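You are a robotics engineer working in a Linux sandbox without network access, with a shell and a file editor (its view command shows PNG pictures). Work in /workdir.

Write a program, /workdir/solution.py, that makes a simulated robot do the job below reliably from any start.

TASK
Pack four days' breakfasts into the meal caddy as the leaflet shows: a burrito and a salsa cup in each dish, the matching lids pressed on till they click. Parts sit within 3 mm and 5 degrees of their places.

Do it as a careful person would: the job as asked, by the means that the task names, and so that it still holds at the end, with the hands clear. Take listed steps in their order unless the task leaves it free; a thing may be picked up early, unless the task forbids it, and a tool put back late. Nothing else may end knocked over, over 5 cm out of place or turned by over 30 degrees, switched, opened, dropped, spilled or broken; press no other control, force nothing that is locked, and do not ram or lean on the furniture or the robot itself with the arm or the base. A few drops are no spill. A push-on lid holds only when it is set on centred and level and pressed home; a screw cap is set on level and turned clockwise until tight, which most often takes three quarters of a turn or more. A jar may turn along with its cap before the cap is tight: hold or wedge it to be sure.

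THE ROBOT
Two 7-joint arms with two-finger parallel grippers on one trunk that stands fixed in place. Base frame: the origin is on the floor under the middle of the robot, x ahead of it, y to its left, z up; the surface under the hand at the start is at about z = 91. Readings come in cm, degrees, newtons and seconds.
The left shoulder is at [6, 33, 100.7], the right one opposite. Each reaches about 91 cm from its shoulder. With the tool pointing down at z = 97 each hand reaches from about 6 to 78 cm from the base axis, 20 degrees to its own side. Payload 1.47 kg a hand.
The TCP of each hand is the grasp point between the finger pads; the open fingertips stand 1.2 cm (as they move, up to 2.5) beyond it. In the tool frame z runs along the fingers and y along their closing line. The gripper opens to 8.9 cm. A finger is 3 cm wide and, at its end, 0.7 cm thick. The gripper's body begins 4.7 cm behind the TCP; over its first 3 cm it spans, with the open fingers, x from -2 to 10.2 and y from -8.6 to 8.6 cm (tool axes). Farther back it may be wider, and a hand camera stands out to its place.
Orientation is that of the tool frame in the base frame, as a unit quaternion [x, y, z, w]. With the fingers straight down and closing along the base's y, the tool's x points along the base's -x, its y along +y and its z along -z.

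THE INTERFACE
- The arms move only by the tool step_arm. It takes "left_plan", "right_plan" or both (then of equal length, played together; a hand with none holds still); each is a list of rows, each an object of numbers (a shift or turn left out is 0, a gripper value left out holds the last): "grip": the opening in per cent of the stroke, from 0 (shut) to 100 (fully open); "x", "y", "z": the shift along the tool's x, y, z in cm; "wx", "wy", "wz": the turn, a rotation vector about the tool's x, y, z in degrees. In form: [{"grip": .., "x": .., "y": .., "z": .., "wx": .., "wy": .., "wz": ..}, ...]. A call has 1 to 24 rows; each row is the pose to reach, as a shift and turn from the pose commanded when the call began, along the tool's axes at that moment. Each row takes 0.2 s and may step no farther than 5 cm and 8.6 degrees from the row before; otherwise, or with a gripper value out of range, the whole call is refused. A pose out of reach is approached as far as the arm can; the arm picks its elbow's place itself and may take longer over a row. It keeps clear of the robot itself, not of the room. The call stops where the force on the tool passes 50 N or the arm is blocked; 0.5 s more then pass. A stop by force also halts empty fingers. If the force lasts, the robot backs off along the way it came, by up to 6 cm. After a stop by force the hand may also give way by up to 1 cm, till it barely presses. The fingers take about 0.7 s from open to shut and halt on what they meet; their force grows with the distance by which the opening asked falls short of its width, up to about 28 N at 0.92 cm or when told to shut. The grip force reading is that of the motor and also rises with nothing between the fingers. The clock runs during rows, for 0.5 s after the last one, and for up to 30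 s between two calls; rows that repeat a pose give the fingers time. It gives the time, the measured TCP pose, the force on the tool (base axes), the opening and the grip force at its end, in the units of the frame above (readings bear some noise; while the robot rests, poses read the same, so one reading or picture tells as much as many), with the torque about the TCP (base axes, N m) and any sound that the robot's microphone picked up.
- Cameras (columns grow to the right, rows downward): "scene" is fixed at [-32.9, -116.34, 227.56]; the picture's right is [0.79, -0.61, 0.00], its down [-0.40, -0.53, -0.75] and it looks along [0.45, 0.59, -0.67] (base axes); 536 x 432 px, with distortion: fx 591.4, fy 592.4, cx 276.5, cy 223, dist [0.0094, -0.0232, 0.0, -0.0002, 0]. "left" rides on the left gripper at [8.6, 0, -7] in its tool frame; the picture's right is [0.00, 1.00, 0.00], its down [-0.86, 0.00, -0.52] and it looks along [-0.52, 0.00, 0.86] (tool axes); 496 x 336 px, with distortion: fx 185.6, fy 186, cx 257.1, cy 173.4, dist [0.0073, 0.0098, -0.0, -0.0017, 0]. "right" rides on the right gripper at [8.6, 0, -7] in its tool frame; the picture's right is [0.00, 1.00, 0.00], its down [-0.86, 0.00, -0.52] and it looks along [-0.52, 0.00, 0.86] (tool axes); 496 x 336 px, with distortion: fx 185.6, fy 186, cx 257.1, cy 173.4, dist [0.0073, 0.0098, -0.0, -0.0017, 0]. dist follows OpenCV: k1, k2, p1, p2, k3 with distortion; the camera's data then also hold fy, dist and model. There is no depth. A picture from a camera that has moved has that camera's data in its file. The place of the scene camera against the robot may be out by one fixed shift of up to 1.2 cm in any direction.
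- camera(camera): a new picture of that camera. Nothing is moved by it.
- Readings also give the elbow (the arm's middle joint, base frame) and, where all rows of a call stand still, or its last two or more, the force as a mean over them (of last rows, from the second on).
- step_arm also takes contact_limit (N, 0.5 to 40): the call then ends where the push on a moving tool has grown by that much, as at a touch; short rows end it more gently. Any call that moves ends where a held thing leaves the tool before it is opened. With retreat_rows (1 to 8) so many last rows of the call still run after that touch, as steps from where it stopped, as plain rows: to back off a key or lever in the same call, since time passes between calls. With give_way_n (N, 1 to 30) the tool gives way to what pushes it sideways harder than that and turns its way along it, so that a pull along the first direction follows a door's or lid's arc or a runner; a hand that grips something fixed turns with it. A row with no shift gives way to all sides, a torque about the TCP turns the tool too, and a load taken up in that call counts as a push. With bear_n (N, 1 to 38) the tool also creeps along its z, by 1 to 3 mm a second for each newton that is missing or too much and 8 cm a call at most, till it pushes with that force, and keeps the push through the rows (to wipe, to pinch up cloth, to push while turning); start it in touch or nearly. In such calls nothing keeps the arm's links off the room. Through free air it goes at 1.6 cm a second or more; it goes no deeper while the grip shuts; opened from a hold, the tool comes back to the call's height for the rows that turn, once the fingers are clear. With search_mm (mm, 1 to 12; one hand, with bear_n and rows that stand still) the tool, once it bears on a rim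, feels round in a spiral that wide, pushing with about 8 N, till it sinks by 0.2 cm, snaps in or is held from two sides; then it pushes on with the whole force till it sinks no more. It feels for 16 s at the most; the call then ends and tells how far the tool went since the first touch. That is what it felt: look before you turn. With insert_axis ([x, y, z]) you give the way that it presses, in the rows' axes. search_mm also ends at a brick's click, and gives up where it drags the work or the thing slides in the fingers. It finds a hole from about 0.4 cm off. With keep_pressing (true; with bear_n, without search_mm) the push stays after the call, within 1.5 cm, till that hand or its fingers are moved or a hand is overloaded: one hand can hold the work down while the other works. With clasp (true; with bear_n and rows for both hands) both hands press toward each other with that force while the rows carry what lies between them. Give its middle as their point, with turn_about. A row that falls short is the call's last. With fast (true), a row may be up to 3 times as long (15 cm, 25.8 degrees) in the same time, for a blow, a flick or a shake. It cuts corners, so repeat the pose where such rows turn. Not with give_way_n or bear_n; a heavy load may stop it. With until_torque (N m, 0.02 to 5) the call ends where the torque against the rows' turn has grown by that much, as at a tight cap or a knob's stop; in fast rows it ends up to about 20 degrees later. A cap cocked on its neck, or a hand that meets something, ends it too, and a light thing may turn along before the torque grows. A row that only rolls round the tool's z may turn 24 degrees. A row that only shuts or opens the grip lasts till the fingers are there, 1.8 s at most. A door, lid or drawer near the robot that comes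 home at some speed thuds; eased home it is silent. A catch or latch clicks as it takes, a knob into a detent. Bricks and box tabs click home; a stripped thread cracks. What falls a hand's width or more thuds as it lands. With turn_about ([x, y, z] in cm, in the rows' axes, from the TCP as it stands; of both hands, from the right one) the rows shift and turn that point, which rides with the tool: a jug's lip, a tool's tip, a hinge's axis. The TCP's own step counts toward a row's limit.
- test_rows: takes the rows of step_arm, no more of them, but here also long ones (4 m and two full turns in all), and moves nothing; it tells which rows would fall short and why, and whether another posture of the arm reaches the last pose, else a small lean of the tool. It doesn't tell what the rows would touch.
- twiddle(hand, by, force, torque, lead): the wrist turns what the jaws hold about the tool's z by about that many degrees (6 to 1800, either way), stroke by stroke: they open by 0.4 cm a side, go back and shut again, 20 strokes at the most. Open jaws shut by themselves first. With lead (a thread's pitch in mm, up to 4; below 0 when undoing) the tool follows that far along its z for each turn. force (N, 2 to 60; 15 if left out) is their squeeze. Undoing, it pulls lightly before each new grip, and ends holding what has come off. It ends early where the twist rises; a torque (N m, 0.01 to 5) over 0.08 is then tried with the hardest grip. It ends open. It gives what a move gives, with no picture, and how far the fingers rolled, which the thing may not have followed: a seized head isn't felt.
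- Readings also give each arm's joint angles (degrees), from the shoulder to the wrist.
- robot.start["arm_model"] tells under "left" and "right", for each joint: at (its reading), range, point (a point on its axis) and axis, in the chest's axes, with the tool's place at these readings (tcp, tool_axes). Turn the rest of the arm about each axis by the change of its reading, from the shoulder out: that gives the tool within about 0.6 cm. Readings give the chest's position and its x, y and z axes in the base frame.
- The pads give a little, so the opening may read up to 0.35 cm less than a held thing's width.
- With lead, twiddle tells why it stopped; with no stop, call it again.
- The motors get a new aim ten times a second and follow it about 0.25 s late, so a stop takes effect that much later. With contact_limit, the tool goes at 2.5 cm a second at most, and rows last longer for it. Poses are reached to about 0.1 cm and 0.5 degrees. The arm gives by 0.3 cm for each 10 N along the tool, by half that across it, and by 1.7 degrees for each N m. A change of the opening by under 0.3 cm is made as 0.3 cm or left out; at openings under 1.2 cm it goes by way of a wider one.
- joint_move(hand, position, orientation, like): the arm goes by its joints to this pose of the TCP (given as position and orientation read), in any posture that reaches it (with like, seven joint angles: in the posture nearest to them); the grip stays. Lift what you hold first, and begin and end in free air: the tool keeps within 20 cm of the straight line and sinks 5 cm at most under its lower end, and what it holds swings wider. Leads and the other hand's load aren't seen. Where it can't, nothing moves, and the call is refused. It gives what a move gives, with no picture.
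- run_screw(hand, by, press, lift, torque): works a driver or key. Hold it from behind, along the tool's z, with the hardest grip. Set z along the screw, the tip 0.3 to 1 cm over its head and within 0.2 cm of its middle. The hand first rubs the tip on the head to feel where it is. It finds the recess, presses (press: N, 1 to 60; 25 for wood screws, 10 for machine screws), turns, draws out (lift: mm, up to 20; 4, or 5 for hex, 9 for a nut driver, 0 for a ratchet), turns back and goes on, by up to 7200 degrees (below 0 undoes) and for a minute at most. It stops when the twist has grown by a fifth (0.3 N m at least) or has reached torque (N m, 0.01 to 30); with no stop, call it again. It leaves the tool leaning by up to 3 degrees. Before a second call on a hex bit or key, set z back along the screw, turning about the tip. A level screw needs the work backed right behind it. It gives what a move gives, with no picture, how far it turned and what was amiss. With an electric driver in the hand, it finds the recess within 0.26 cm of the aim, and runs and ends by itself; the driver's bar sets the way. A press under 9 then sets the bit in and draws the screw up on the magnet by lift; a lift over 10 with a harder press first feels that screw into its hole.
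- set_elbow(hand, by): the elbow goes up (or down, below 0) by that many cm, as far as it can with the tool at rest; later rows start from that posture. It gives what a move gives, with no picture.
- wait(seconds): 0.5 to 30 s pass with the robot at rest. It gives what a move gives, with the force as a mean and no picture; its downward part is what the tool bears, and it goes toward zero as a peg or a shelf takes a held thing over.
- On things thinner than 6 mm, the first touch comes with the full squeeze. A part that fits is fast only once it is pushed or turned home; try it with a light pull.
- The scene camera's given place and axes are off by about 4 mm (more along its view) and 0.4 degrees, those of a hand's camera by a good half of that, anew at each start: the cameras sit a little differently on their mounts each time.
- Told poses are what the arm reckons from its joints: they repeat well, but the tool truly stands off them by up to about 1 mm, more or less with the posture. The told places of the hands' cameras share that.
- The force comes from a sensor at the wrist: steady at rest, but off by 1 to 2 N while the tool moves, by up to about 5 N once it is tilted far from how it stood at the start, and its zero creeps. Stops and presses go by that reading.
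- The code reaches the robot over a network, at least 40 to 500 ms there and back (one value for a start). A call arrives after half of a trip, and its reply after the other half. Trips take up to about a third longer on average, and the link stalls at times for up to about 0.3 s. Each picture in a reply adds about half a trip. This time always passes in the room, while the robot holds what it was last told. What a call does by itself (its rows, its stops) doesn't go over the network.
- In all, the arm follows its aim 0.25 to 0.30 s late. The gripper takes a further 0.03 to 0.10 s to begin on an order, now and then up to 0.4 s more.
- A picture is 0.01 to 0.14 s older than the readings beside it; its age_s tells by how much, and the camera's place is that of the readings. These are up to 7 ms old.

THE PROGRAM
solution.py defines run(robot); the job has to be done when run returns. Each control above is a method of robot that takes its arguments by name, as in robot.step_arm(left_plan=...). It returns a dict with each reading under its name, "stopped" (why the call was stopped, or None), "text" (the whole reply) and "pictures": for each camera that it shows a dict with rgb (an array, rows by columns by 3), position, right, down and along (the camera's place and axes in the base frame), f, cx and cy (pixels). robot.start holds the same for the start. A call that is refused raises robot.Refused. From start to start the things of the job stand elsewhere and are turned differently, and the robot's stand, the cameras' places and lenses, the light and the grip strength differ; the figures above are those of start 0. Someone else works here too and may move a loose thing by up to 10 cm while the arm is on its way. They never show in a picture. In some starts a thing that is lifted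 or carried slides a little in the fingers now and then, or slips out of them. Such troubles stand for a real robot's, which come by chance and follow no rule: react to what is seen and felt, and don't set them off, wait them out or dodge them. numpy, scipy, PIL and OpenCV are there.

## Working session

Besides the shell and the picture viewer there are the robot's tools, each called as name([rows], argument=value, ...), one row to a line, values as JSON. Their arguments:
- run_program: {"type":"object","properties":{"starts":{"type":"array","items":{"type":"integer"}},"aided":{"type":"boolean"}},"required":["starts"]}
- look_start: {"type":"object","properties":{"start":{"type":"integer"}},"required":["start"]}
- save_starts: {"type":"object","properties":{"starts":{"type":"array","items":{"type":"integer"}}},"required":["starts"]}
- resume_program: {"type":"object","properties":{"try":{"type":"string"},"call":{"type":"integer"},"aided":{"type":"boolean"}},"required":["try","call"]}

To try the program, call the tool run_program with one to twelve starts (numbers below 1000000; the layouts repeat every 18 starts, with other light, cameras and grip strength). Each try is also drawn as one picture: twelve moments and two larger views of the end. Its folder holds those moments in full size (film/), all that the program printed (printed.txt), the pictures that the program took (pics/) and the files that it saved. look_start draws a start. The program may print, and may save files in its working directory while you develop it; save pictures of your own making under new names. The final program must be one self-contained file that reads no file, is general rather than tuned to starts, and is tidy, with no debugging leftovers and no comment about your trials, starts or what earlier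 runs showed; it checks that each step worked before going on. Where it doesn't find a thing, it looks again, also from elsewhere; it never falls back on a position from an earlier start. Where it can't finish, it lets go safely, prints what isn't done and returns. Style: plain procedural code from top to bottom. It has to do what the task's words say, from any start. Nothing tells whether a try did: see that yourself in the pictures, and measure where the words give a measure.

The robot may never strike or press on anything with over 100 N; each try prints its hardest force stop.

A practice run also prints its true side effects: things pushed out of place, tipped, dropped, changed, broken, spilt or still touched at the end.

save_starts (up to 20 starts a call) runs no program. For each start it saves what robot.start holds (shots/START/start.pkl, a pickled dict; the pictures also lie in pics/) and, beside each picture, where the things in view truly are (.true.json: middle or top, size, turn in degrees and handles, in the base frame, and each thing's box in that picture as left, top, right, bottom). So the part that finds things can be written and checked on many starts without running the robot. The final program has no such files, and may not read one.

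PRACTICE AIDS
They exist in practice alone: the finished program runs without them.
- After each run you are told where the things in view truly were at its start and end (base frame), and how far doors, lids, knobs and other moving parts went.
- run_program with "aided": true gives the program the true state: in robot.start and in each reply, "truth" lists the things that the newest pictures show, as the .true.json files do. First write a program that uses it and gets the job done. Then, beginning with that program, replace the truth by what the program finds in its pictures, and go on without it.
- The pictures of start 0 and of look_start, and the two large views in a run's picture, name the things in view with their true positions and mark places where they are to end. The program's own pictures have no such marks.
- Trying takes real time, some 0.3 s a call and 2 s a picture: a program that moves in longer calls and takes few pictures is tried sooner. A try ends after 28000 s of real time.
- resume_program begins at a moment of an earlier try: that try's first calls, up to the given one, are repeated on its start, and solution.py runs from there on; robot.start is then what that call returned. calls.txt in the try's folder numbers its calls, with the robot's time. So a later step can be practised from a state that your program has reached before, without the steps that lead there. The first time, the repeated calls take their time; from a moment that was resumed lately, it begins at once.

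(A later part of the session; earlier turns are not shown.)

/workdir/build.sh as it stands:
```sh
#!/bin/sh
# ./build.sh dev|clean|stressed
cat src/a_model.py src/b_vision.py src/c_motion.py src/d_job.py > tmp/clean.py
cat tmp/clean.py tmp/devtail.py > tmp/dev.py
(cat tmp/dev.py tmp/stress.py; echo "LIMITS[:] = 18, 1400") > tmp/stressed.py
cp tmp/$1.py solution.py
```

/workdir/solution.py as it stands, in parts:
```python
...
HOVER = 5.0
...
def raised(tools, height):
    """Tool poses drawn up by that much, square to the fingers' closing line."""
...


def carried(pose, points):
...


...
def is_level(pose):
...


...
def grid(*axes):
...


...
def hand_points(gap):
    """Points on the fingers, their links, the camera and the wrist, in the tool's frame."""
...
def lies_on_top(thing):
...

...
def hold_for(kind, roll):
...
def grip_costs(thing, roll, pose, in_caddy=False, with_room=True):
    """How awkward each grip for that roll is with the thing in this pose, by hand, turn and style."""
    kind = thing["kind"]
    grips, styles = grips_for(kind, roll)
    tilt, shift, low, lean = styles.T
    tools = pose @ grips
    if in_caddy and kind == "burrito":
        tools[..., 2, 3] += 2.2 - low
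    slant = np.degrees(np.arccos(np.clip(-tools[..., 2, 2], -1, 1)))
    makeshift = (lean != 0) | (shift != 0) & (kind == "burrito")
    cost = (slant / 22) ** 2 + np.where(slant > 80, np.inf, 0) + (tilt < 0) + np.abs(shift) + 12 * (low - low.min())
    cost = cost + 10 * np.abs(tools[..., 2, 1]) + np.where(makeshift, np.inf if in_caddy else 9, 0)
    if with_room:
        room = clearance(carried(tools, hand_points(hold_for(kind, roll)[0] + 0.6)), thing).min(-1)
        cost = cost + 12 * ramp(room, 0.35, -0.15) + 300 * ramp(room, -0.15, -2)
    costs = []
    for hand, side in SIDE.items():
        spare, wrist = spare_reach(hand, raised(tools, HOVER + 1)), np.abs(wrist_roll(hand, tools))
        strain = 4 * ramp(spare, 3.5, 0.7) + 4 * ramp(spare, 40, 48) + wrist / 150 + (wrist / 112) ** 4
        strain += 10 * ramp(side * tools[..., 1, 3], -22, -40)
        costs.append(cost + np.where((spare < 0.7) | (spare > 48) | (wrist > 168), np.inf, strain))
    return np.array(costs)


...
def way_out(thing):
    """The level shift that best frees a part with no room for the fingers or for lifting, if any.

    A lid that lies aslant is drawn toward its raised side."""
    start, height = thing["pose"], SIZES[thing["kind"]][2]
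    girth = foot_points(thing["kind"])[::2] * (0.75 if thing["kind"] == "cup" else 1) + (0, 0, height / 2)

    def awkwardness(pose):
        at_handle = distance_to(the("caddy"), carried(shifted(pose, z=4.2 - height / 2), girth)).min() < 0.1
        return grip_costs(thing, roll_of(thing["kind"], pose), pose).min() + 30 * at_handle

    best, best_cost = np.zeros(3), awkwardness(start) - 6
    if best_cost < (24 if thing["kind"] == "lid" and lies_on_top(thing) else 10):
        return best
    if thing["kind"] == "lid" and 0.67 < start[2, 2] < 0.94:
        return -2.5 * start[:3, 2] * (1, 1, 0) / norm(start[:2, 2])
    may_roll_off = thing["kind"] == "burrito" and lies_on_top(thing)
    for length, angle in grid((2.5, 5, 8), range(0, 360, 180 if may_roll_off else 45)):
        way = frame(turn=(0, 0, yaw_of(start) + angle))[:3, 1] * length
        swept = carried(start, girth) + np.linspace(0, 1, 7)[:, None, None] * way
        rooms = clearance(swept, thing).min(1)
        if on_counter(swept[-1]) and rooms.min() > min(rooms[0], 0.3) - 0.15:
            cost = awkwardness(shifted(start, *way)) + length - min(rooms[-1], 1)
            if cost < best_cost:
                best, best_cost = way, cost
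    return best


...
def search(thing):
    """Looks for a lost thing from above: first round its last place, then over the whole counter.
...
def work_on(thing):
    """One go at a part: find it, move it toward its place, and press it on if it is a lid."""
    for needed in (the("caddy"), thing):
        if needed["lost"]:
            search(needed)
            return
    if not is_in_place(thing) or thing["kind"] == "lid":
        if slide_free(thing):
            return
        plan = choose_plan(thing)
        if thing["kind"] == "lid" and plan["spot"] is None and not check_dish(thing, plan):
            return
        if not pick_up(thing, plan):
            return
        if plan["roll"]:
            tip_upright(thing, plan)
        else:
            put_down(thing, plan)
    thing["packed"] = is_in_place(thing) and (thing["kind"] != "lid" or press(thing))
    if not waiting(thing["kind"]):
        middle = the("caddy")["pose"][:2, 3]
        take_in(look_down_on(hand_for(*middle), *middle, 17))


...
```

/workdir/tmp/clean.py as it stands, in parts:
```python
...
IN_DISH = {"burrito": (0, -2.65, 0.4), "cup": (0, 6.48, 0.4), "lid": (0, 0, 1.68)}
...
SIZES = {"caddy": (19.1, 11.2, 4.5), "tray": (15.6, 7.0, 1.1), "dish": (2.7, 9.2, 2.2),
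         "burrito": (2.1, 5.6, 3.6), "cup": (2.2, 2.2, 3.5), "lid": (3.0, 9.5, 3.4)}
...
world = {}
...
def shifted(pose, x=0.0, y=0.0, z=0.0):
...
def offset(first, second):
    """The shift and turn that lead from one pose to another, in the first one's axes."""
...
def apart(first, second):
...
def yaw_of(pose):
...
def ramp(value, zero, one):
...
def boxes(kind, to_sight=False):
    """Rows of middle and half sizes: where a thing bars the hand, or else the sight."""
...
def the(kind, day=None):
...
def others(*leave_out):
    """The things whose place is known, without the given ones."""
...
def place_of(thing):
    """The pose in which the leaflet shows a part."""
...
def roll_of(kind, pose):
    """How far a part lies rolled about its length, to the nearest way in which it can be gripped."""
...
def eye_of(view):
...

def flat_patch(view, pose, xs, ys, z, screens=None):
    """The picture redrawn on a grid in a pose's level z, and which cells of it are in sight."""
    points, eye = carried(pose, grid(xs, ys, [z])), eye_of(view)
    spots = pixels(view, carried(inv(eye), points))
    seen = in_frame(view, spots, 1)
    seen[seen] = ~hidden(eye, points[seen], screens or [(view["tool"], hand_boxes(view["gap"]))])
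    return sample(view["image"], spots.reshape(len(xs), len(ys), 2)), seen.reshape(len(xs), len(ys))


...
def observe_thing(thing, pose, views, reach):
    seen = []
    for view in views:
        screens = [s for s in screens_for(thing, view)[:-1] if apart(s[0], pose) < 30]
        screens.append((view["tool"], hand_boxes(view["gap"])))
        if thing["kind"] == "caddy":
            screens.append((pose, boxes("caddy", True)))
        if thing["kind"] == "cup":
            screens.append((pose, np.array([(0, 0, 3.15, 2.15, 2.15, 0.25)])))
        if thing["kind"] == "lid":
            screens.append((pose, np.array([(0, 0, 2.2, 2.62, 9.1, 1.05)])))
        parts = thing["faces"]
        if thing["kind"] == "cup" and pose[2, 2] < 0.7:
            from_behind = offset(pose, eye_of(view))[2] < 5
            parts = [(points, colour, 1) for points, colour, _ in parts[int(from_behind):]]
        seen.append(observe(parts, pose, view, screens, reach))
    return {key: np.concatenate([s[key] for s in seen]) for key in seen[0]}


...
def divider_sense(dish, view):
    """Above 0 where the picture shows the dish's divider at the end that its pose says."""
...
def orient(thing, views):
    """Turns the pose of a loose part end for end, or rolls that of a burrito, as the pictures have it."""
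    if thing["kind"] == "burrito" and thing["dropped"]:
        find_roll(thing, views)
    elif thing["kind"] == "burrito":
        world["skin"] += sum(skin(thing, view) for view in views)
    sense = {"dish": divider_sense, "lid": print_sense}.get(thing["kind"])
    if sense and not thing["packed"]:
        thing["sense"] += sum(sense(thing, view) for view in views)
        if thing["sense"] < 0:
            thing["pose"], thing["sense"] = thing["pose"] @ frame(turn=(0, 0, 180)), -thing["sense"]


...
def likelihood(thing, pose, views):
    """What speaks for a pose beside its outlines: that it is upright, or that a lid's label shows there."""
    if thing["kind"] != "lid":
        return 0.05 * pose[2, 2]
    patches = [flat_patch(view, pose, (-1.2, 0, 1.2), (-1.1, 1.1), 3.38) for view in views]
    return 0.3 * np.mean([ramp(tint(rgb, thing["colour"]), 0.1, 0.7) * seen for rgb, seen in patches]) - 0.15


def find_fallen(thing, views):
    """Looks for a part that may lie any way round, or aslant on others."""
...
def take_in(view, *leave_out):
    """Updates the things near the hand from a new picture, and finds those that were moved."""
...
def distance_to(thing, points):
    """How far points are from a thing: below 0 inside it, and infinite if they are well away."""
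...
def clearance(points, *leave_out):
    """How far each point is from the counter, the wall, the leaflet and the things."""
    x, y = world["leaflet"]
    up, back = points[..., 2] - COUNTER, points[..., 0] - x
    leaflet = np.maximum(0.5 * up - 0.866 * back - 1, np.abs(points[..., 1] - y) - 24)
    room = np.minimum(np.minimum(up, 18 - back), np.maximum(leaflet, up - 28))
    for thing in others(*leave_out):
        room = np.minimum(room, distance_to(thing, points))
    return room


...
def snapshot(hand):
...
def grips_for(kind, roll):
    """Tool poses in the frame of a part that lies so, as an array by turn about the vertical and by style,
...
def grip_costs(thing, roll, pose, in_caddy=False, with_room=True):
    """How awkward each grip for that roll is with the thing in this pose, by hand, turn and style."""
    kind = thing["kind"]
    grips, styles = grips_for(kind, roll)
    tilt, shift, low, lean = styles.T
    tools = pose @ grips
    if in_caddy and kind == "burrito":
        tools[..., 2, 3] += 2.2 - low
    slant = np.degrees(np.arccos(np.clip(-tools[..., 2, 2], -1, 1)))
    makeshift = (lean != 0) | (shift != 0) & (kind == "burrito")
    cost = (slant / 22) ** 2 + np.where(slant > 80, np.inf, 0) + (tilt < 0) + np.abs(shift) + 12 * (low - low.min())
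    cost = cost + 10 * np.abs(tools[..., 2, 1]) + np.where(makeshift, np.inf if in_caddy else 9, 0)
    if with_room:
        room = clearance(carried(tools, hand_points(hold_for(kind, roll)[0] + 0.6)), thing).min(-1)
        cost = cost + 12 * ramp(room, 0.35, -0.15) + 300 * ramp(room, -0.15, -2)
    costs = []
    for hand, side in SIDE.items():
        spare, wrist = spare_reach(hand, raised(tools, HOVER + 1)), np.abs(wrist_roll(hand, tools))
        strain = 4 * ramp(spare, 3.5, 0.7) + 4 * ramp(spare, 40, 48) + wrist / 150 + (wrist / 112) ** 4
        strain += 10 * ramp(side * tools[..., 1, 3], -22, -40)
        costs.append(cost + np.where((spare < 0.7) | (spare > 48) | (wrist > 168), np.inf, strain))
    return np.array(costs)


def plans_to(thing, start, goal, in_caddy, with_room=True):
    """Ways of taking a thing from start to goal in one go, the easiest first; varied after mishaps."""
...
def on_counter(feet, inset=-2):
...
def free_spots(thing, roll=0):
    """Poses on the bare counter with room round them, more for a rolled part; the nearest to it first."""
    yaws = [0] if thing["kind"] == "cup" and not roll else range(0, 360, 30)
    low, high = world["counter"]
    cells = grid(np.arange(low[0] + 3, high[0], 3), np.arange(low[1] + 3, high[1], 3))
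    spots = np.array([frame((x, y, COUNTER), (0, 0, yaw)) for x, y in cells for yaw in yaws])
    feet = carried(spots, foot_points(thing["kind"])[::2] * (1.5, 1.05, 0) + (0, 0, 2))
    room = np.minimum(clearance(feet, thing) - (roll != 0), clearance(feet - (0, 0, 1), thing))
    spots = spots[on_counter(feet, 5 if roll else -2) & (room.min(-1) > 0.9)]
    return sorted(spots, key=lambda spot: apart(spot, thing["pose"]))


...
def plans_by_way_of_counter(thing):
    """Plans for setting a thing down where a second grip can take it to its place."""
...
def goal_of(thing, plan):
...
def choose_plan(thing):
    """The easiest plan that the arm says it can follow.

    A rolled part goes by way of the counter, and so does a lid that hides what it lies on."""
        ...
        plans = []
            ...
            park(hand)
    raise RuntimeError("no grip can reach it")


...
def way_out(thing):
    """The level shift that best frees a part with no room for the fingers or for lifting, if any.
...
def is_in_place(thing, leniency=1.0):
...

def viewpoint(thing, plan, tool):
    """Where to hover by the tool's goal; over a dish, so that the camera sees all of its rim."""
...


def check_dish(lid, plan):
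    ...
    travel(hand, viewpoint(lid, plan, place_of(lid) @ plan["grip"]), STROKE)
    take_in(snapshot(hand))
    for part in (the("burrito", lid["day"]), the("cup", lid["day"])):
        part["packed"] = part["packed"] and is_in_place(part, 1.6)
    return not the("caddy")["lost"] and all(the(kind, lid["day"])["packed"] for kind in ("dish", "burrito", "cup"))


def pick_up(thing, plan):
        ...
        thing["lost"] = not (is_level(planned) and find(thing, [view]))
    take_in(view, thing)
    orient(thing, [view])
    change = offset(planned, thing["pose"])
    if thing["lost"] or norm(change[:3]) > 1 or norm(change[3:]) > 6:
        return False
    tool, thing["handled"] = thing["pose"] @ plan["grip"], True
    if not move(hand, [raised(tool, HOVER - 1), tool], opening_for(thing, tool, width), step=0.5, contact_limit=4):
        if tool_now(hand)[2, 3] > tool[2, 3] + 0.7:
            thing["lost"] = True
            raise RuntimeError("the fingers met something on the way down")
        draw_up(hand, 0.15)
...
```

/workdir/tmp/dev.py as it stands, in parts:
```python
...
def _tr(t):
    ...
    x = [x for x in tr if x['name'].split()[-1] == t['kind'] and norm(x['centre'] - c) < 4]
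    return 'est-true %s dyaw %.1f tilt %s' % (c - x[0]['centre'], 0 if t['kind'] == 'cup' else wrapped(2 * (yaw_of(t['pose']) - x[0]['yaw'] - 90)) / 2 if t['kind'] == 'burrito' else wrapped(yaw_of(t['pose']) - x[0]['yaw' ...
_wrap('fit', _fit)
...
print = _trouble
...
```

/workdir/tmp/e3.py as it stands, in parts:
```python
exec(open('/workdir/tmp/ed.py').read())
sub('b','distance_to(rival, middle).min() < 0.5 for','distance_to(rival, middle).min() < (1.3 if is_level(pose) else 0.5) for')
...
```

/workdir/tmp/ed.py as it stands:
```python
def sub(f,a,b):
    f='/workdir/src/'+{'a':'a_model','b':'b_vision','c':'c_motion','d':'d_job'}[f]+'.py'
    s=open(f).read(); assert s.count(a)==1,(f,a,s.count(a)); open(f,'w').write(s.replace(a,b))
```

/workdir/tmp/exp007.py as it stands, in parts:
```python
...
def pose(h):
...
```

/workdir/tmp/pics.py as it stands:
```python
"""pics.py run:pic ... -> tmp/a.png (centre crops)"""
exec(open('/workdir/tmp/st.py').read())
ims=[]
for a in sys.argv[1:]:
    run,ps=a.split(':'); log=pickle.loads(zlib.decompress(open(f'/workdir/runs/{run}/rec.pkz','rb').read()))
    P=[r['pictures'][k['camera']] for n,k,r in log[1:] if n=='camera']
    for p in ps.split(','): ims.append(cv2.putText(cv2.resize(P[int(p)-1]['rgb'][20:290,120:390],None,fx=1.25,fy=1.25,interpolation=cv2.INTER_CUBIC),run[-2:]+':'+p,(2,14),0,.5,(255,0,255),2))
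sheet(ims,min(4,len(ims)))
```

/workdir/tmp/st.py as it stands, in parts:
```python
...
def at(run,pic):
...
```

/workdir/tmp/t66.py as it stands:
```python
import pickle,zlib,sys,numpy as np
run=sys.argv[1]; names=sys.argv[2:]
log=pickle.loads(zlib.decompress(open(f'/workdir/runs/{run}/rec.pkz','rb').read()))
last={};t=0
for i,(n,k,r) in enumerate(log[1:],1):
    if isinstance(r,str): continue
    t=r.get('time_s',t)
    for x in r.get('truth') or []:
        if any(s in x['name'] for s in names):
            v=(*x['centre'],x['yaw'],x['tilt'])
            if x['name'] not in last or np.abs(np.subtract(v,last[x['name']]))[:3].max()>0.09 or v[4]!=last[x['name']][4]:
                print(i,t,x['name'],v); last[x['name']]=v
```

View /workdir/tmp/a.png

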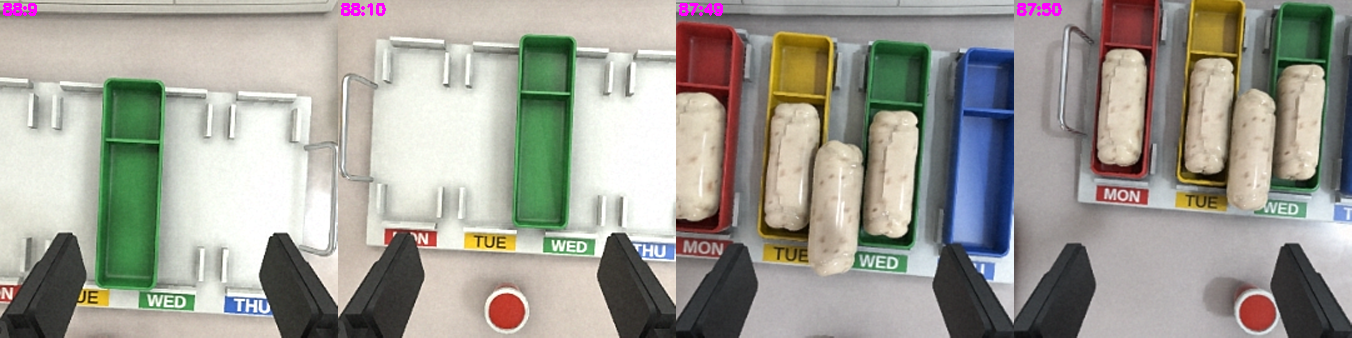

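```bash
cd /workdir && grep -h "FALLEN\|PLAN\|TROUBLE\|WAYOUT\|SLIDE\|TIPPED\| find .* True" runs/026_start80/out.txt | awk '$1>750' | sed 's/\( [01]\.[0-9][0-9]\)\{3,\}//; s/est-true/e/; s/  */ /g; s/ put (.*)//; s/the fingers met something on the way down/MET/' | cut -c1-118 | awk 'NR<8 || NR>24' | head -34; grep -h " find [A-Z]* dish True" runs/025*/out.txt | grep -o " s[0-9.]*" | tr -d ' s' | sort -n | awk '{a[NR]=$1} END{print a[1],a[int(NR/10)],a[int(NR/2)],a[NR]}'
```

```text
 751.6 TROUBLE MON lid: MET
 759.8 PLAN THU cup try 2 right cost 0.0 take (53.40 -4.62 6.14 y-148.4 t180.0) 
 766.7 FALLEN THU cup True (52.56 -3.55 2.60 y-58.6 t3.0) e [ 0.09 -0.09 0.15] dyaw 0.0 tilt 0
 766.7 find THU burrito True (43.21 -4.50 1.60 y-83.3 t0.0) 0.88 s0.00 e [-0.09 -0.3 -0.9 ] dyaw -0.3 tilt 0
 766.7 PLAN THU burrito try 2 right cost 23.8 take (43.21 -4.50 5.75 y-173.3 t180.0) 
 777.5 TROUBLE THU burrito: MET
 788.7 find THU burrito True (43.45 -4.35 1.60 y-83.0 t0.0) 0.71 0.77 s0.00 e [ 0.05 -0.25 -0.9 ] dyaw -0.0 tilt 0
 904.1 FALLEN THU dish True (46.77 -3.85 2.32 y98.2 t3.2) e [ 0.12 -0.39 0.21] dyaw -177.8 tilt 0
 913.1 FALLEN THU dish True (44.31 -9.59 5.51 y97.7 t58.2) 
 913.1 PLAN THU dish try 7 right cost 37.9 take (44.06 -10.31 8.68 y-171.7 t146.5) RELAY 90
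 932.8 TROUBLE THU dish: MET
 942.8 FALLEN THU dish False (44.31 -9.59 5.51 y97.7 t58.2) 
 947.1 FALLEN THU dish False (44.31 -9.59 5.51 y97.7 t58.2) 
 951.8 FALLEN THU dish False (44.31 -9.59 5.51 y97.7 t58.2) 
 960.7 FALLEN THU dish False (44.31 -9.59 5.51 y97.7 t58.2) 
 965.2 FALLEN THU dish True (44.61 -9.49 5.65 y97.2 t58.7) 
 982.5 PLAN THU dish try 9 right cost 41.7 take (44.35 -10.18 8.83 y-172.3 t147.0) RELAY 90
 988.6 TROUBLE THU dish: MET
 998.4 FALLEN THU dish False (44.61 -9.49 5.65 y97.2 t58.7) 
1002.7 FALLEN THU dish False (44.61 -9.49 5.65 y97.2 t58.7) 
1007.8 FALLEN THU dish False (44.61 -9.49 5.65 y97.2 t58.7) 
1016.1 FALLEN THU dish True (44.69 -9.45 5.69 y96.7 t61.1) 
1031.8 PLAN THU dish try 11 right cost 44.8 take (45.40 -9.98 9.05 y6.6 t142.3) RELAY 90
1041.3 TROUBLE THU dish: MET
1055.7 FALLEN THU dish False (44.69 -9.45 5.69 y96.7 t61.1) 
1059.8 FALLEN THU dish False (44.69 -9.45 5.69 y96.7 t61.1) 
1064.8 FALLEN THU dish False (44.69 -9.45 5.69 y96.7 t61.1) 
1072.9 FALLEN THU dish True (44.70 -9.49 5.75 y96.6 t58.6) 
1088.7 PLAN THU dish try 13 right cost 41.8 take (44.27 -10.27 9.04 y-174.1 t144.8) RELAY 90
1093.9 TROUBLE THU dish: MET
1103.7 FALLEN THU dish False (44.70 -9.49 5.75 y96.6 t58.6) 
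1108.0 FALLEN THU dish False (44.70 -9.49 5.75 y96.6 t58.6) 
1113.5 FALLEN THU dish False (44.70 -9.49 5.75 y96.6 t58.6) 
1122.4 FALLEN THU dish True (44.79 -9.50 5.76 y96.6 t59.0) 
0.17 0.28 0.46 0.67
```

```bash
cd /workdir && cp -r src tmp/src026 && (timeout 280 python tmp/t6.py 2>&1 | tail -4 | cut -c1-300) ; cat > tmp/e1.py <<'E'
exec(open('/workdir/tmp/ed.py').read())
sub('b','''        parts = thing["faces"]
        if thing["kind"] == "cup" and pose[2, 2] < 0.7:''','''        if thing["kind"] == "burrito" and thing["dropped"]:
            screens += [backdrop(t, view) for t in others(thing) if t["kind"] == "burrito"]
        parts = thing["faces"]
        if thing["kind"] == "cup" and pose[2, 2] < 0.7:''')
sub('b','''def flat_patch(view''','''def backdrop(thing, view):
    """A screen halfway to the camera that covers a thing: no edge of the same colour shows against it."""
    nearer = shifted(thing["pose"], *(eye_of(view) - thing["pose"])[:3, 3] / 2)
    return nearer, boxes(thing["kind"]) / 2 + (0, 0, 0, 0.1, 0.1, 0.1)


def flat_patch(view''')
sub('b','''    """What speaks for a pose beside its outlines: that it is upright, or that a lid's label shows there."""
    if thing["kind"] != "lid":''','''    """What speaks for a pose beside its outlines: that it is upright, or that a divider or label shows there."""
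    if thing["kind"] == "dish" and pose[2, 2] > 0.9:
        divider = np.mean([divider_sense({**thing, "pose": pose}, view) for view in views])
        return 0.05 + 0.15 * ramp(abs(divider), 0.04, 0.09)
    if thing["kind"] != "lid":''')
sub('c','''    room = np.minimum(clearance(feet, thing) - (roll != 0), clearance(feet - (0, 0, 1), thing))
    spots = spots[on_counter(feet, 5 if roll else -2) & (room.min(-1) > 0.9)]
    return sorted(spots, key=lambda spot: apart(spot, thing["pose"]))''','''    room = clearance(feet, thing).min(-1)
    free = on_counter(feet) & (room > 0.9) & (clearance(feet - (0, 0, 1), thing).min(-1) > 0.9)
    for wish in (on_counter(feet, 1), room > 1.9, on_counter(feet, 5)) if roll else ():
        if (free & wish).sum() >= 6:
            free &= wish
    return sorted(spots[free], key=lambda spot: apart(spot, thing["pose"]))''')
sub('c','''    """Poses on the bare counter with room round them, more for a rolled part; the nearest to it first."""''','''    """Poses on the bare counter with room round them, if possible more for a rolled part; the nearest first."""''')
sub('c','''    raise RuntimeError("no grip can reach it")''','''    thing["lost"] = True
    raise RuntimeError("no grip can reach it")''')
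sub('d','''def viewpoint(thing, plan, tool):''','''def dish_sits_right(day):
    """Whether a day's dish still shows in its slot; if not, it and what it holds have to be found anew."""
    dish = the("dish", day)
    if not is_in_place(dish, 1.25):
        dish.update(packed=False, lost=True, dropped=True)
        for part in (t for t in (the("burrito", day), the("cup", day)) if t["packed"]):
            part.update(packed=False, lost=True)
    return not dish["lost"]


def viewpoint(thing, plan, tool):''')
sub('d','''    take_in(snapshot(hand))
    for part in (the("burrito", lid["day"]), the("cup", lid["day"])):
        part["packed"] = part["packed"] and is_in_place(part, 1.6)
    return not the("caddy")["lost"] and all(''','''    take_in(snapshot(hand))
    if the("caddy")["lost"] or not dish_sits_right(lid["day"]):
        return False
    for part in (the("burrito", lid["day"]), the("cup", lid["day"])):
        part["packed"] = part["packed"] and is_in_place(part, 1.6)
    return all(''')
sub('d','''        take_in(view, thing)
        tool = goal_of(thing, plan) @ inv(world["in hand"])
        change = offset(aim, tool)
        if norm(change[:3]) < 1 and norm(change[3:]) < 4 and not (caddy["lost"] and plan["spot"] is None):
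            return tool''','''        take_in(view, thing)
        if caddy["lost"] and plan["spot"] is None:
            continue
        if thing["kind"] in IN_DISH and plan["spot"] is None and not dish_sits_right(thing["day"]):
            raise RuntimeError("its dish is out of place")
        tool = goal_of(thing, plan) @ inv(world["in hand"])
        change = offset(aim, tool)
        if norm(change[:3]) < 1 and norm(change[3:]) < 4:
            return tool''')
E
python tmp/e1.py && ./build.sh dev && python tmp/t31.py | head -24
```

```text
  File "<string>", line 477, in fit
  File "<string>", line 442, in observe_thing
  File "<string>", line 421, in observe
KeyError: 'dazzled'
026_start88
  1.04 (55.60 -2.85 0.40 y90.0 t0.0) (55.33 -3.27 2.08 y87.3 t8.7) 1.7 False
  1.04 (57.70 -3.20 3.50 y85.0 t0.0) (55.33 -3.27 2.08 y87.3 t8.7) 1.7 False
  1.04 (55.70 -3.47 1.61 y85.0 t45.0) (55.33 -3.28 2.08 y87.3 t8.7) 1.7 False
  1.04 (54.90 -3.20 3.50 y85.0 t0.0) (55.33 -3.27 2.08 y87.3 t8.7) 1.7 False
  1.04 (55.60 -2.85 0.40 y90.0 t0.0) (55.33 -3.27 2.08 y87.3 t8.7) 1.7 False
  1.03 (52.80 -2.85 0.40 y85.0 t0.0) (55.33 -3.28 2.09 y87.4 t9.0) 1.69 False
  0.99 (55.60 -3.20 2.10 y90.0 t0.0) (55.32 -2.83 2.04 y87.3 t10.2) 1.58 False
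  1.03 (52.45 -2.85 2.10 y90.0 t0.0) (55.33 -3.28 2.09 y87.4 t9.0) 1.69 False
  1.04 (54.90 -3.20 3.50 y85.0 t0.0) (55.33 -3.27 2.08 y87.3 t8.7) 1.7 False
  1.04 (57.70 -3.20 3.50 y85.0 t0.0) (55.33 -3.27 2.08 y87.3 t8.7) 1.7 False
spots 6 44
026_start87
  0.77 (49.96 -6.84 6.59 y-93.5 t0.2) (48.89 -5.88 2.38 y-94.5 t3.5) 2.22 False
  0.75 (49.96 -6.84 1.90 y-93.5 t0.0) (48.87 -5.88 2.35 y-94.5 t2.5) 2.26 False
  0.71 (46.50 -8.10 0.40 y35.0 t0.0) (47.30 -6.06 1.12 y63.1 t37.4) -1.51 False
  0.64 (47.20 -7.40 2.10 y20.0 t0.0) (47.66 -5.61 1.24 y74.7 t36.1) -1.09 False
026_start87
  0.74 (49.96 -6.84 1.90 y-93.5 t0.0) (48.86 -5.89 2.34 y-94.8 t1.6) 2.31 False
  0.74 (49.96 -6.84 6.59 y-93.5 t0.2) (48.86 -5.90 2.34 y-94.8 t1.6) 2.31 False
  0.53 (71.00 -18.95 3.50 y-0.0 t0.0) (71.08 -19.37 3.17 y0.6 t2.7) 3.07 False
  0.50 (72.05 -17.20 2.10 y5.0 t0.0) (70.51 -17.23 3.93 y35.7 t37.3) 1.26 False
```

```bash
cd /workdir; cat tmp/t6.py | cut -c1-260
```

```text
"""bench find_fallen: t6.py [filter-regex] [-v]"""
import re
exec(open('/workdir/tmp/st.py').read())
ims=[]
for c in pickle.load(open('/workdir/tmp/fall.pkl','rb')):
    tag='%s/%s:%d %s'%(c['run'][1:3],c['run'][9:],c['pic'],c['kind'])
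    if len(sys.argv)>1 and not re.search(sys.argv[1],tag): continue
    world.clear(); world.update(c['world'],grips={}); has='skin' in world; world.setdefault('skin',np.zeros((2,90,57)))
    for t in world['things']: t['faces']=faces(t['kind'],t['colour'])
    t=the(c['kind'],c['day']); t['dropped']=has or c['kind']!='burrito'; t0=time.time()
    for n in range(2,len(c['views'])+1):
        ok=find_fallen(t,c['views'][:n])
        if ok: break
    x=c['true']; mid=carried(t['pose'],np.array([[0,0,SIZES[c['kind']][2]/2]]))[0]; V=c['views'][:n]; tilt=np.degrees(np.arccos(np.clip(t['pose'][2,2],-1,1)))
    bad=not ok or x and (norm(mid-x['centre'])>.6 or abs(tilt-x['tilt'])>17 and t['dropped'])
    if bad or '-v' in sys.argv: print('BAD' if bad else 'ok ',tag,n,ok,'tilt %.0f'%tilt,x and (x['tilt'],(mid-x['centre']).round(1).tolist()),'%.2f%+.2f %.0fs'%(fit(t,t['pose'],V,free_slack(t)/100,.19)[1],likelihood(t,t['pose'],V),time.time()-t0),flush=True)
    if bad or not x: ims.append(cv2.putText(ov(V[-1],[t],zoom=1.5,crop=(260,320)),tag,(2,14),0,.5,(255,0,255),1))
if ims: sheet(ims,min(5,len(ims)))
```

```bash
cd /workdir && sed -i "s/world.update(c\['world'\],grips={});/world.update(c['world'],grips={},dazzled=[]);/; s/for t in world\['things'\]: t\['faces'\]=faces(t\['kind'\],t\['colour'\])/for t in world['things']: t['faces']=faces(t['kind'],t['colour']); t.setdefault('handled',True); t.setdefault('dropped',False)/" tmp/t6.py && sed "s#exec(open('/workdir/tmp/st.py').read())#exec(open('/workdir/tmp/st.py').read().replace('tmp/clean.py','tmp/old.py'))#; s/^if ims.*//" tmp/t6.py > tmp/t6old.py && cat tmp/src026/[a-d]_*.py > tmp/old.py && (timeout 550 python tmp/t6old.py . -v > tmp/o_old.txt 2>&1 & timeout 550 python tmp/t6.py . -v > tmp/o_new.txt 2>&1; wait); for f in old new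; do echo $f $(grep -c "^ok" tmp/o_$f.txt); grep -v "^ok" tmp/o_$f.txt | cut -c1-140; done
```

```text
old 33
BAD 13/60:104 cup 3 False tilt 0 (78, [0.0, -2.3, 4.8]) 0.00+0.05 2s
BAD 13/66:37 burrito 3 False tilt 0 (0, [0.4, -4.3, 2.6]) 0.02+0.05 2s
BAD 16/52:45 burrito 2 False tilt 0 (59, [1.0, -4.8, 3.7]) 0.23+0.05 0s
new 33
BAD 13/60:104 cup 3 False tilt 0 (78, [0.0, -2.3, 4.8]) 0.00+0.05 2s
BAD 13/66:37 burrito 3 False tilt 0 (0, [0.4, -4.3, 2.6]) 0.02+0.05 2s
BAD 16/52:45 burrito 2 False tilt 0 (59, [1.0, -4.8, 3.7]) 0.23+0.05 1s
```

```bash
cd /workdir && cat > tmp/t32.py <<'E'
exec(open('/workdir/tmp/st.py').read())
def pp(T): return '(%.2f %.2f %.2f y%.1f t%.1f)' % (*T[:2, 3], T[2, 3] - 91, yaw_of(T), np.degrees(np.arccos(np.clip(T[2, 2], -1, 1))))
for run,pics,kind,day in (('026_start88',(9,10),'dish',2),('026_start87',(49,50),'burrito',3)):
    views=[at(run,p) for p in pics]; thing=the(kind,day)
    print(run,find_fallen(thing,views),pp(thing['pose']),'roll',roll_of(kind,thing['pose']),'way',way_out(thing))
    r=roll_of(kind,thing['pose']); c=grip_costs(thing,r,thing['pose']); i=np.unravel_index(c.argmin(),c.shape); print('  best grip',c.min(),grips_for(kind,r)[1][i[2]])
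    p=plans_to(thing,thing['pose'],place_of(thing),True)[0]; print('  direct',p['cost'],pp(p['start']@p['grip']))
    p=min(plans_by_way_of_counter(thing),key=lambda p:p['cost']); print('  relay',p['cost'],pp(p['start']@p['grip']))
E
python tmp/t32.py
```

```text
026_start88 True (55.33 -3.27 2.08 y-92.7 t8.7) roll 0 way [0. 0. 0.]
  best grip 1.8884790185466085 [0.  0.  0.6 0. ]
  direct 2.1096177480621257 (55.34 -2.85 4.89 y177.3 t171.3)
  relay 15.932757163042604 (55.34 -2.85 4.89 y177.3 t171.3)
026_start87 True (48.95 -4.32 3.28 y-94.5 t60.1) roll 60 way [-4.98  0.39  0.  ]
  best grip 28.832178456770592 [46.  -2.5  1.5  0. ]
  direct 267.31568544569876 (48.65 -5.86 6.27 y175.5 t176.5)
  relay 113.5447739928994 (46.06 -5.66 6.52 y175.5 t151.5)
```

```bash
cd /workdir && cat > tmp/e2.py <<'E'
exec(open('/workdir/tmp/ed.py').read())
sub('c','''    may_roll_off = thing["kind"] == "burrito" and lies_on_top(thing)
    for length, angle in grid((2.5, 5, 8), range(0, 360, 180 if may_roll_off else 45)):''','''    endwise = lies_on_top(thing) and (thing["kind"] == "burrito" or abs(roll_of(thing["kind"], start)) == 90)
    for length, angle in grid((2.5, 5, 8), range(0, 360, 180 if endwise else 45)):''')
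sub('d','''            search(needed)
            return
''','''            search(needed)
            return
    if thing["kind"] in IN_DISH and the("dish", thing["day"])["packed"] and not dish_sits_right(thing["day"]):
        return
''')
E
python tmp/e2.py && ./build.sh dev; grep " pic " runs/026_start80/out.txt | awk '$1>489 && $1<516'; python tmp/replay.py 026_start80 runs/026_start80/solution.py 82 > /dev/null; python tmp/t66.py 026_start80 "blue burrito dish" | awk '$2>300' | head -5
```

```text
 496.3   pic 83 call 335
 497.5   pic 84 call 337
 513.1   pic 85 call 343
 514.3   pic 86 call 345
299 441.9 blue burrito dish (47.7, -5.9, 93.3, -90.0, 0)
340 509.9 blue burrito dish (47.7, -5.8, 93.3, -89.0, 0)
350 537.9 blue burrito dish (47.7, -6.0, 93.3, -90.0, 0)
352 539.4 blue burrito dish (47.5, -5.9, 93.3, -89.0, 0)
353 540.5 blue burrito dish (47.5, -5.8, 93.4, -89.0, 3)
```

```bash
cd /workdir && python tmp/t66.py 026_start80 "blue burrito dish" | awk '$2>530' | head -14;  python tmp/q.py 026_start80 575 586 | cut -c1-230; grep " pic " runs/026_start80/out.txt | awk '$1>530 && $1<595' | tr -s ' \n' ' '; python tmp/pics.py 026_start80:83,85,87,91
```

```text
350 537.9 blue burrito dish (47.7, -6.0, 93.3, -90.0, 0)
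352 539.4 blue burrito dish (47.5, -5.9, 93.3, -89.0, 0)
353 540.5 blue burrito dish (47.5, -5.8, 93.4, -89.0, 3)
354 541.7 blue burrito dish (47.7, -4.7, 94.2, -80.0, 10)
364 576.6 blue burrito dish (47.8, -4.8, 94.2, -80.0, 3)
366 578.7 blue burrito dish (47.9, -4.9, 94.2, -80.0, 0)
367 579.7 blue burrito dish (47.8, -4.7, 94.2, -79.0, 0)
368 580.8 blue burrito dish (47.6, -4.5, 94.2, -77.0, 0)
382 617.4 blue burrito dish (47.4, -4.5, 94.2, -77.0, 0)
414 706.9 blue burrito dish (47.4, -4.4, 94.0, -81.0, 13)
433 748.9 blue burrito dish (47.4, -4.3, 94.1, -82.0, 15)
434 748.9 blue burrito dish (47.4, -4.3, 94.0, -82.0, 14)
435 751.6 blue burrito dish (47.4, -4.2, 94.0, -83.0, 12)
437 753.9 blue burrito dish (46.4, -3.6, 94.2, -83.0, 0)
364 576.6 step_arm left 24 [58.12, -7.66, 99.63] [19.1, 39.5, 2.8, 70.4, 54.1, 81.6, -164.2] [2.0, -1.4, 1.9] None {}
365 camera
366 578.7 step_arm left 11 [58.26, -7.73, 99.3] [19.2, 39.9, 2.8, 70.2, 54.0, 81.3, -164.0] [0.9, 0.1, 0.6] stopped in row 3 (left hand): the force on the tool changed by as much as was asked; the commanded pose now lies on the ro
367 579.7 step_arm left 1 [58.23, -7.79, 99.42] [19.3, 39.8, 2.8, 70.1, 53.9, 81.4, -163.8] [0.6, -0.2, 2.3] None {}
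368 580.8 step_arm left 2 [55.9, -2.87, 105.11] [15.4, 28.8, 2.3, 78.3, 53.3, 86.1, -163.4] [0.1, -0.1, -0.8] None {}
369 585.9 step_arm left 22 [44.15, 48.01, 116.24] [-30.1, -33.6, 1.1, 126.3, 17.6, 60.8, -34.4] [0.5, 0.4, 0.4] None {}
 537.9 pic 87 call 351 551.0 pic 88 call 358 553.1 pic 89 call 360 576.6 pic 90 call 365 589.6 pic 91 call 372 592.6 pic 92 call 374 593.8 pic 93 call 376 
```

View /workdir/tmp/a.png

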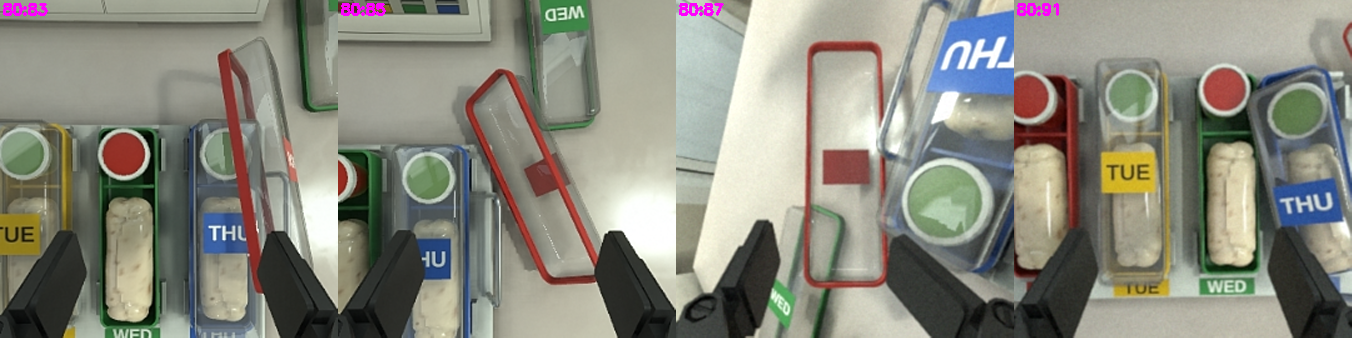

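```bash
cd /workdir && cat > tmp/e3.py <<'E'
exec(open('/workdir/tmp/ed.py').read())
sub('c','''    endwise = lies_on_top(thing) and (thing["kind"] == "burrito" or abs(roll_of(thing["kind"], start)) == 90)
    for length, angle in grid((2.5, 5, 8), range(0, 360, 180 if endwise else 45)):''','''    may_roll_off = thing["kind"] == "burrito" and lies_on_top(thing)
    for length, angle in grid((2.5, 5, 8), range(0, 360, 180 if may_roll_off else 45)):''')
sub('c','''        cost = cost + 12 * ramp(room, 0.35, -0.15) + 300 * ramp(room, -0.15, -2)
''','''        cost = cost + 12 * ramp(room, 0.35, -0.15) + 300 * ramp(room, -0.15, -2)
    if with_room and pose is thing["pose"] and not is_level(pose):
        way_in = np.array([raised(tools, height) for height in (2.5, HOVER)])
        room = clearance(carried(way_in, hand_points(hold_for(kind, roll)[0] + 1.6)), thing).min((0, -1))
        cost = cost + 100 * ramp(room, -0.1, -2)
''')
E
python tmp/e3.py && ./build.sh dev; python tmp/replay.py 026_start80 runs/026_start80/solution.py 87 > /dev/null; sed -i "s/^for run,pics,kind,day in .*/for run,pics,kind,day in (('026_start87',(49,50),'burrito',3),('026_start80',(83,84),'lid',0),('026_start80',(85,86),'lid',0)):/" tmp/t32.py; python tmp/t32.py
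```

```text
026_start87 True (48.95 -4.32 3.28 y-94.5 t60.1) roll 60 way [-4.98  0.39  0.  ]
  best grip 28.832178456770592 [46.  -2.5  1.5  0. ]
  direct 267.31568544569876 (48.65 -5.86 6.27 y175.5 t176.5)
  relay 113.5447739928994 (46.06 -5.66 6.52 y175.5 t151.5)
026_start80 True (52.81 -7.72 4.89 y97.6 t55.2) roll -90 way [ 0.66 -4.96  0.  ]
  best grip 30.350313100763653 [0.  6.  2.3 0. ]
  direct inf (52.47 -7.18 8.74 y11.5 t143.1)
  relay 67.2494459365187 (59.01 -6.51 7.80 y-168.5 t144.6)
026_start80 True (53.58 -14.04 4.33 y114.8 t137.2) roll -180 way [-0.86 -2.35  0.  ]
  best grip 83.71363430082118 [32.   0.   1.5  0. ]
  direct inf (59.77 -10.64 4.83 y24.9 t128.3)
  relay 111.35114079647396 (59.77 -10.64 4.83 y24.9 t128.3)
```

```bash
cd /workdir && cat > tmp/e4.py <<'E'
exec(open('/workdir/tmp/ed.py').read())
sub('c','''        room = clearance(carried(tools, hand_points(hold_for(kind, roll)[0] + 0.6)), thing).min(-1)
        cost = cost + 12 * ramp(room, 0.35, -0.15) + 300 * ramp(room, -0.15, -2)
    if with_room and pose is thing["pose"] and not is_level(pose):
        way_in = np.array([raised(tools, height) for height in (2.5, HOVER)])
        room = clearance(carried(way_in, hand_points(hold_for(kind, roll)[0] + 1.6)), thing).min((0, -1))
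        cost = cost + 100 * ramp(room, -0.1, -2)
''','''        way_in = np.array([raised(tools, height) for height in ((0,) if is_level(pose) else (0, 2.5, HOVER))])
        room = clearance(carried(way_in, hand_points(hold_for(kind, roll)[0] + 0.6)), thing).min((0, -1))
        cost = cost + 12 * ramp(room, 0.35, -0.15) + 300 * ramp(room, -0.15, -2)
''')
sub('c','''    for thing in others(*leave_out):
        room = np.minimum(room, distance_to(thing, points))
''','''    low, high = points.reshape(-1, 3).min(0), points.reshape(-1, 3).max(0)
    for thing in others(*leave_out):
        place = thing["pose"][:3, 3]
        if norm(np.clip(place, low, high) - place) < norm(np.add(SIZES[thing["kind"]], 3)):
            room = np.minimum(room, distance_to(thing, points))
''')
E
python tmp/e4.py && ./build.sh dev; time python tmp/t32.py
```

```text
026_start87 True (48.95 -4.32 3.28 y-94.5 t60.1) roll 60 way [-4.98  0.39  0.  ]
  best grip 28.832178456770592 [46.  -2.5  1.5  0. ]
  direct 267.31568544569876 (48.65 -5.86 6.27 y175.5 t176.5)
  relay 113.5447739928994 (46.06 -5.66 6.52 y175.5 t151.5)
026_start80 True (52.81 -7.72 4.89 y97.6 t55.2) roll -90 way [ 0.66 -4.96  0.  ]
  best grip 30.350313100763653 [0.  6.  2.3 0. ]
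  direct inf (52.47 -7.18 8.74 y11.5 t143.1)
  relay 67.2494459365187 (59.01 -6.51 7.80 y-168.5 t144.6)
026_start80 True (53.58 -14.04 4.33 y114.8 t137.2) roll -180 way [-0.86 -2.35  0.  ]
  best grip 106.92535340671797 [53.   0.   1.5  0. ]
  direct inf (59.77 -10.64 4.83 y24.9 t128.3)
  relay 127.5629371182865 (47.27 -16.59 4.69 y-155.1 t111.7)
real	0m57.745s
user	0m58.877s
sys	0m0.347s
```

```bash
cd /workdir && cp -r src tmp/src027 && ./build.sh stressed && awk 'length > 120' tmp/clean.py
```

```text
(no output)
```

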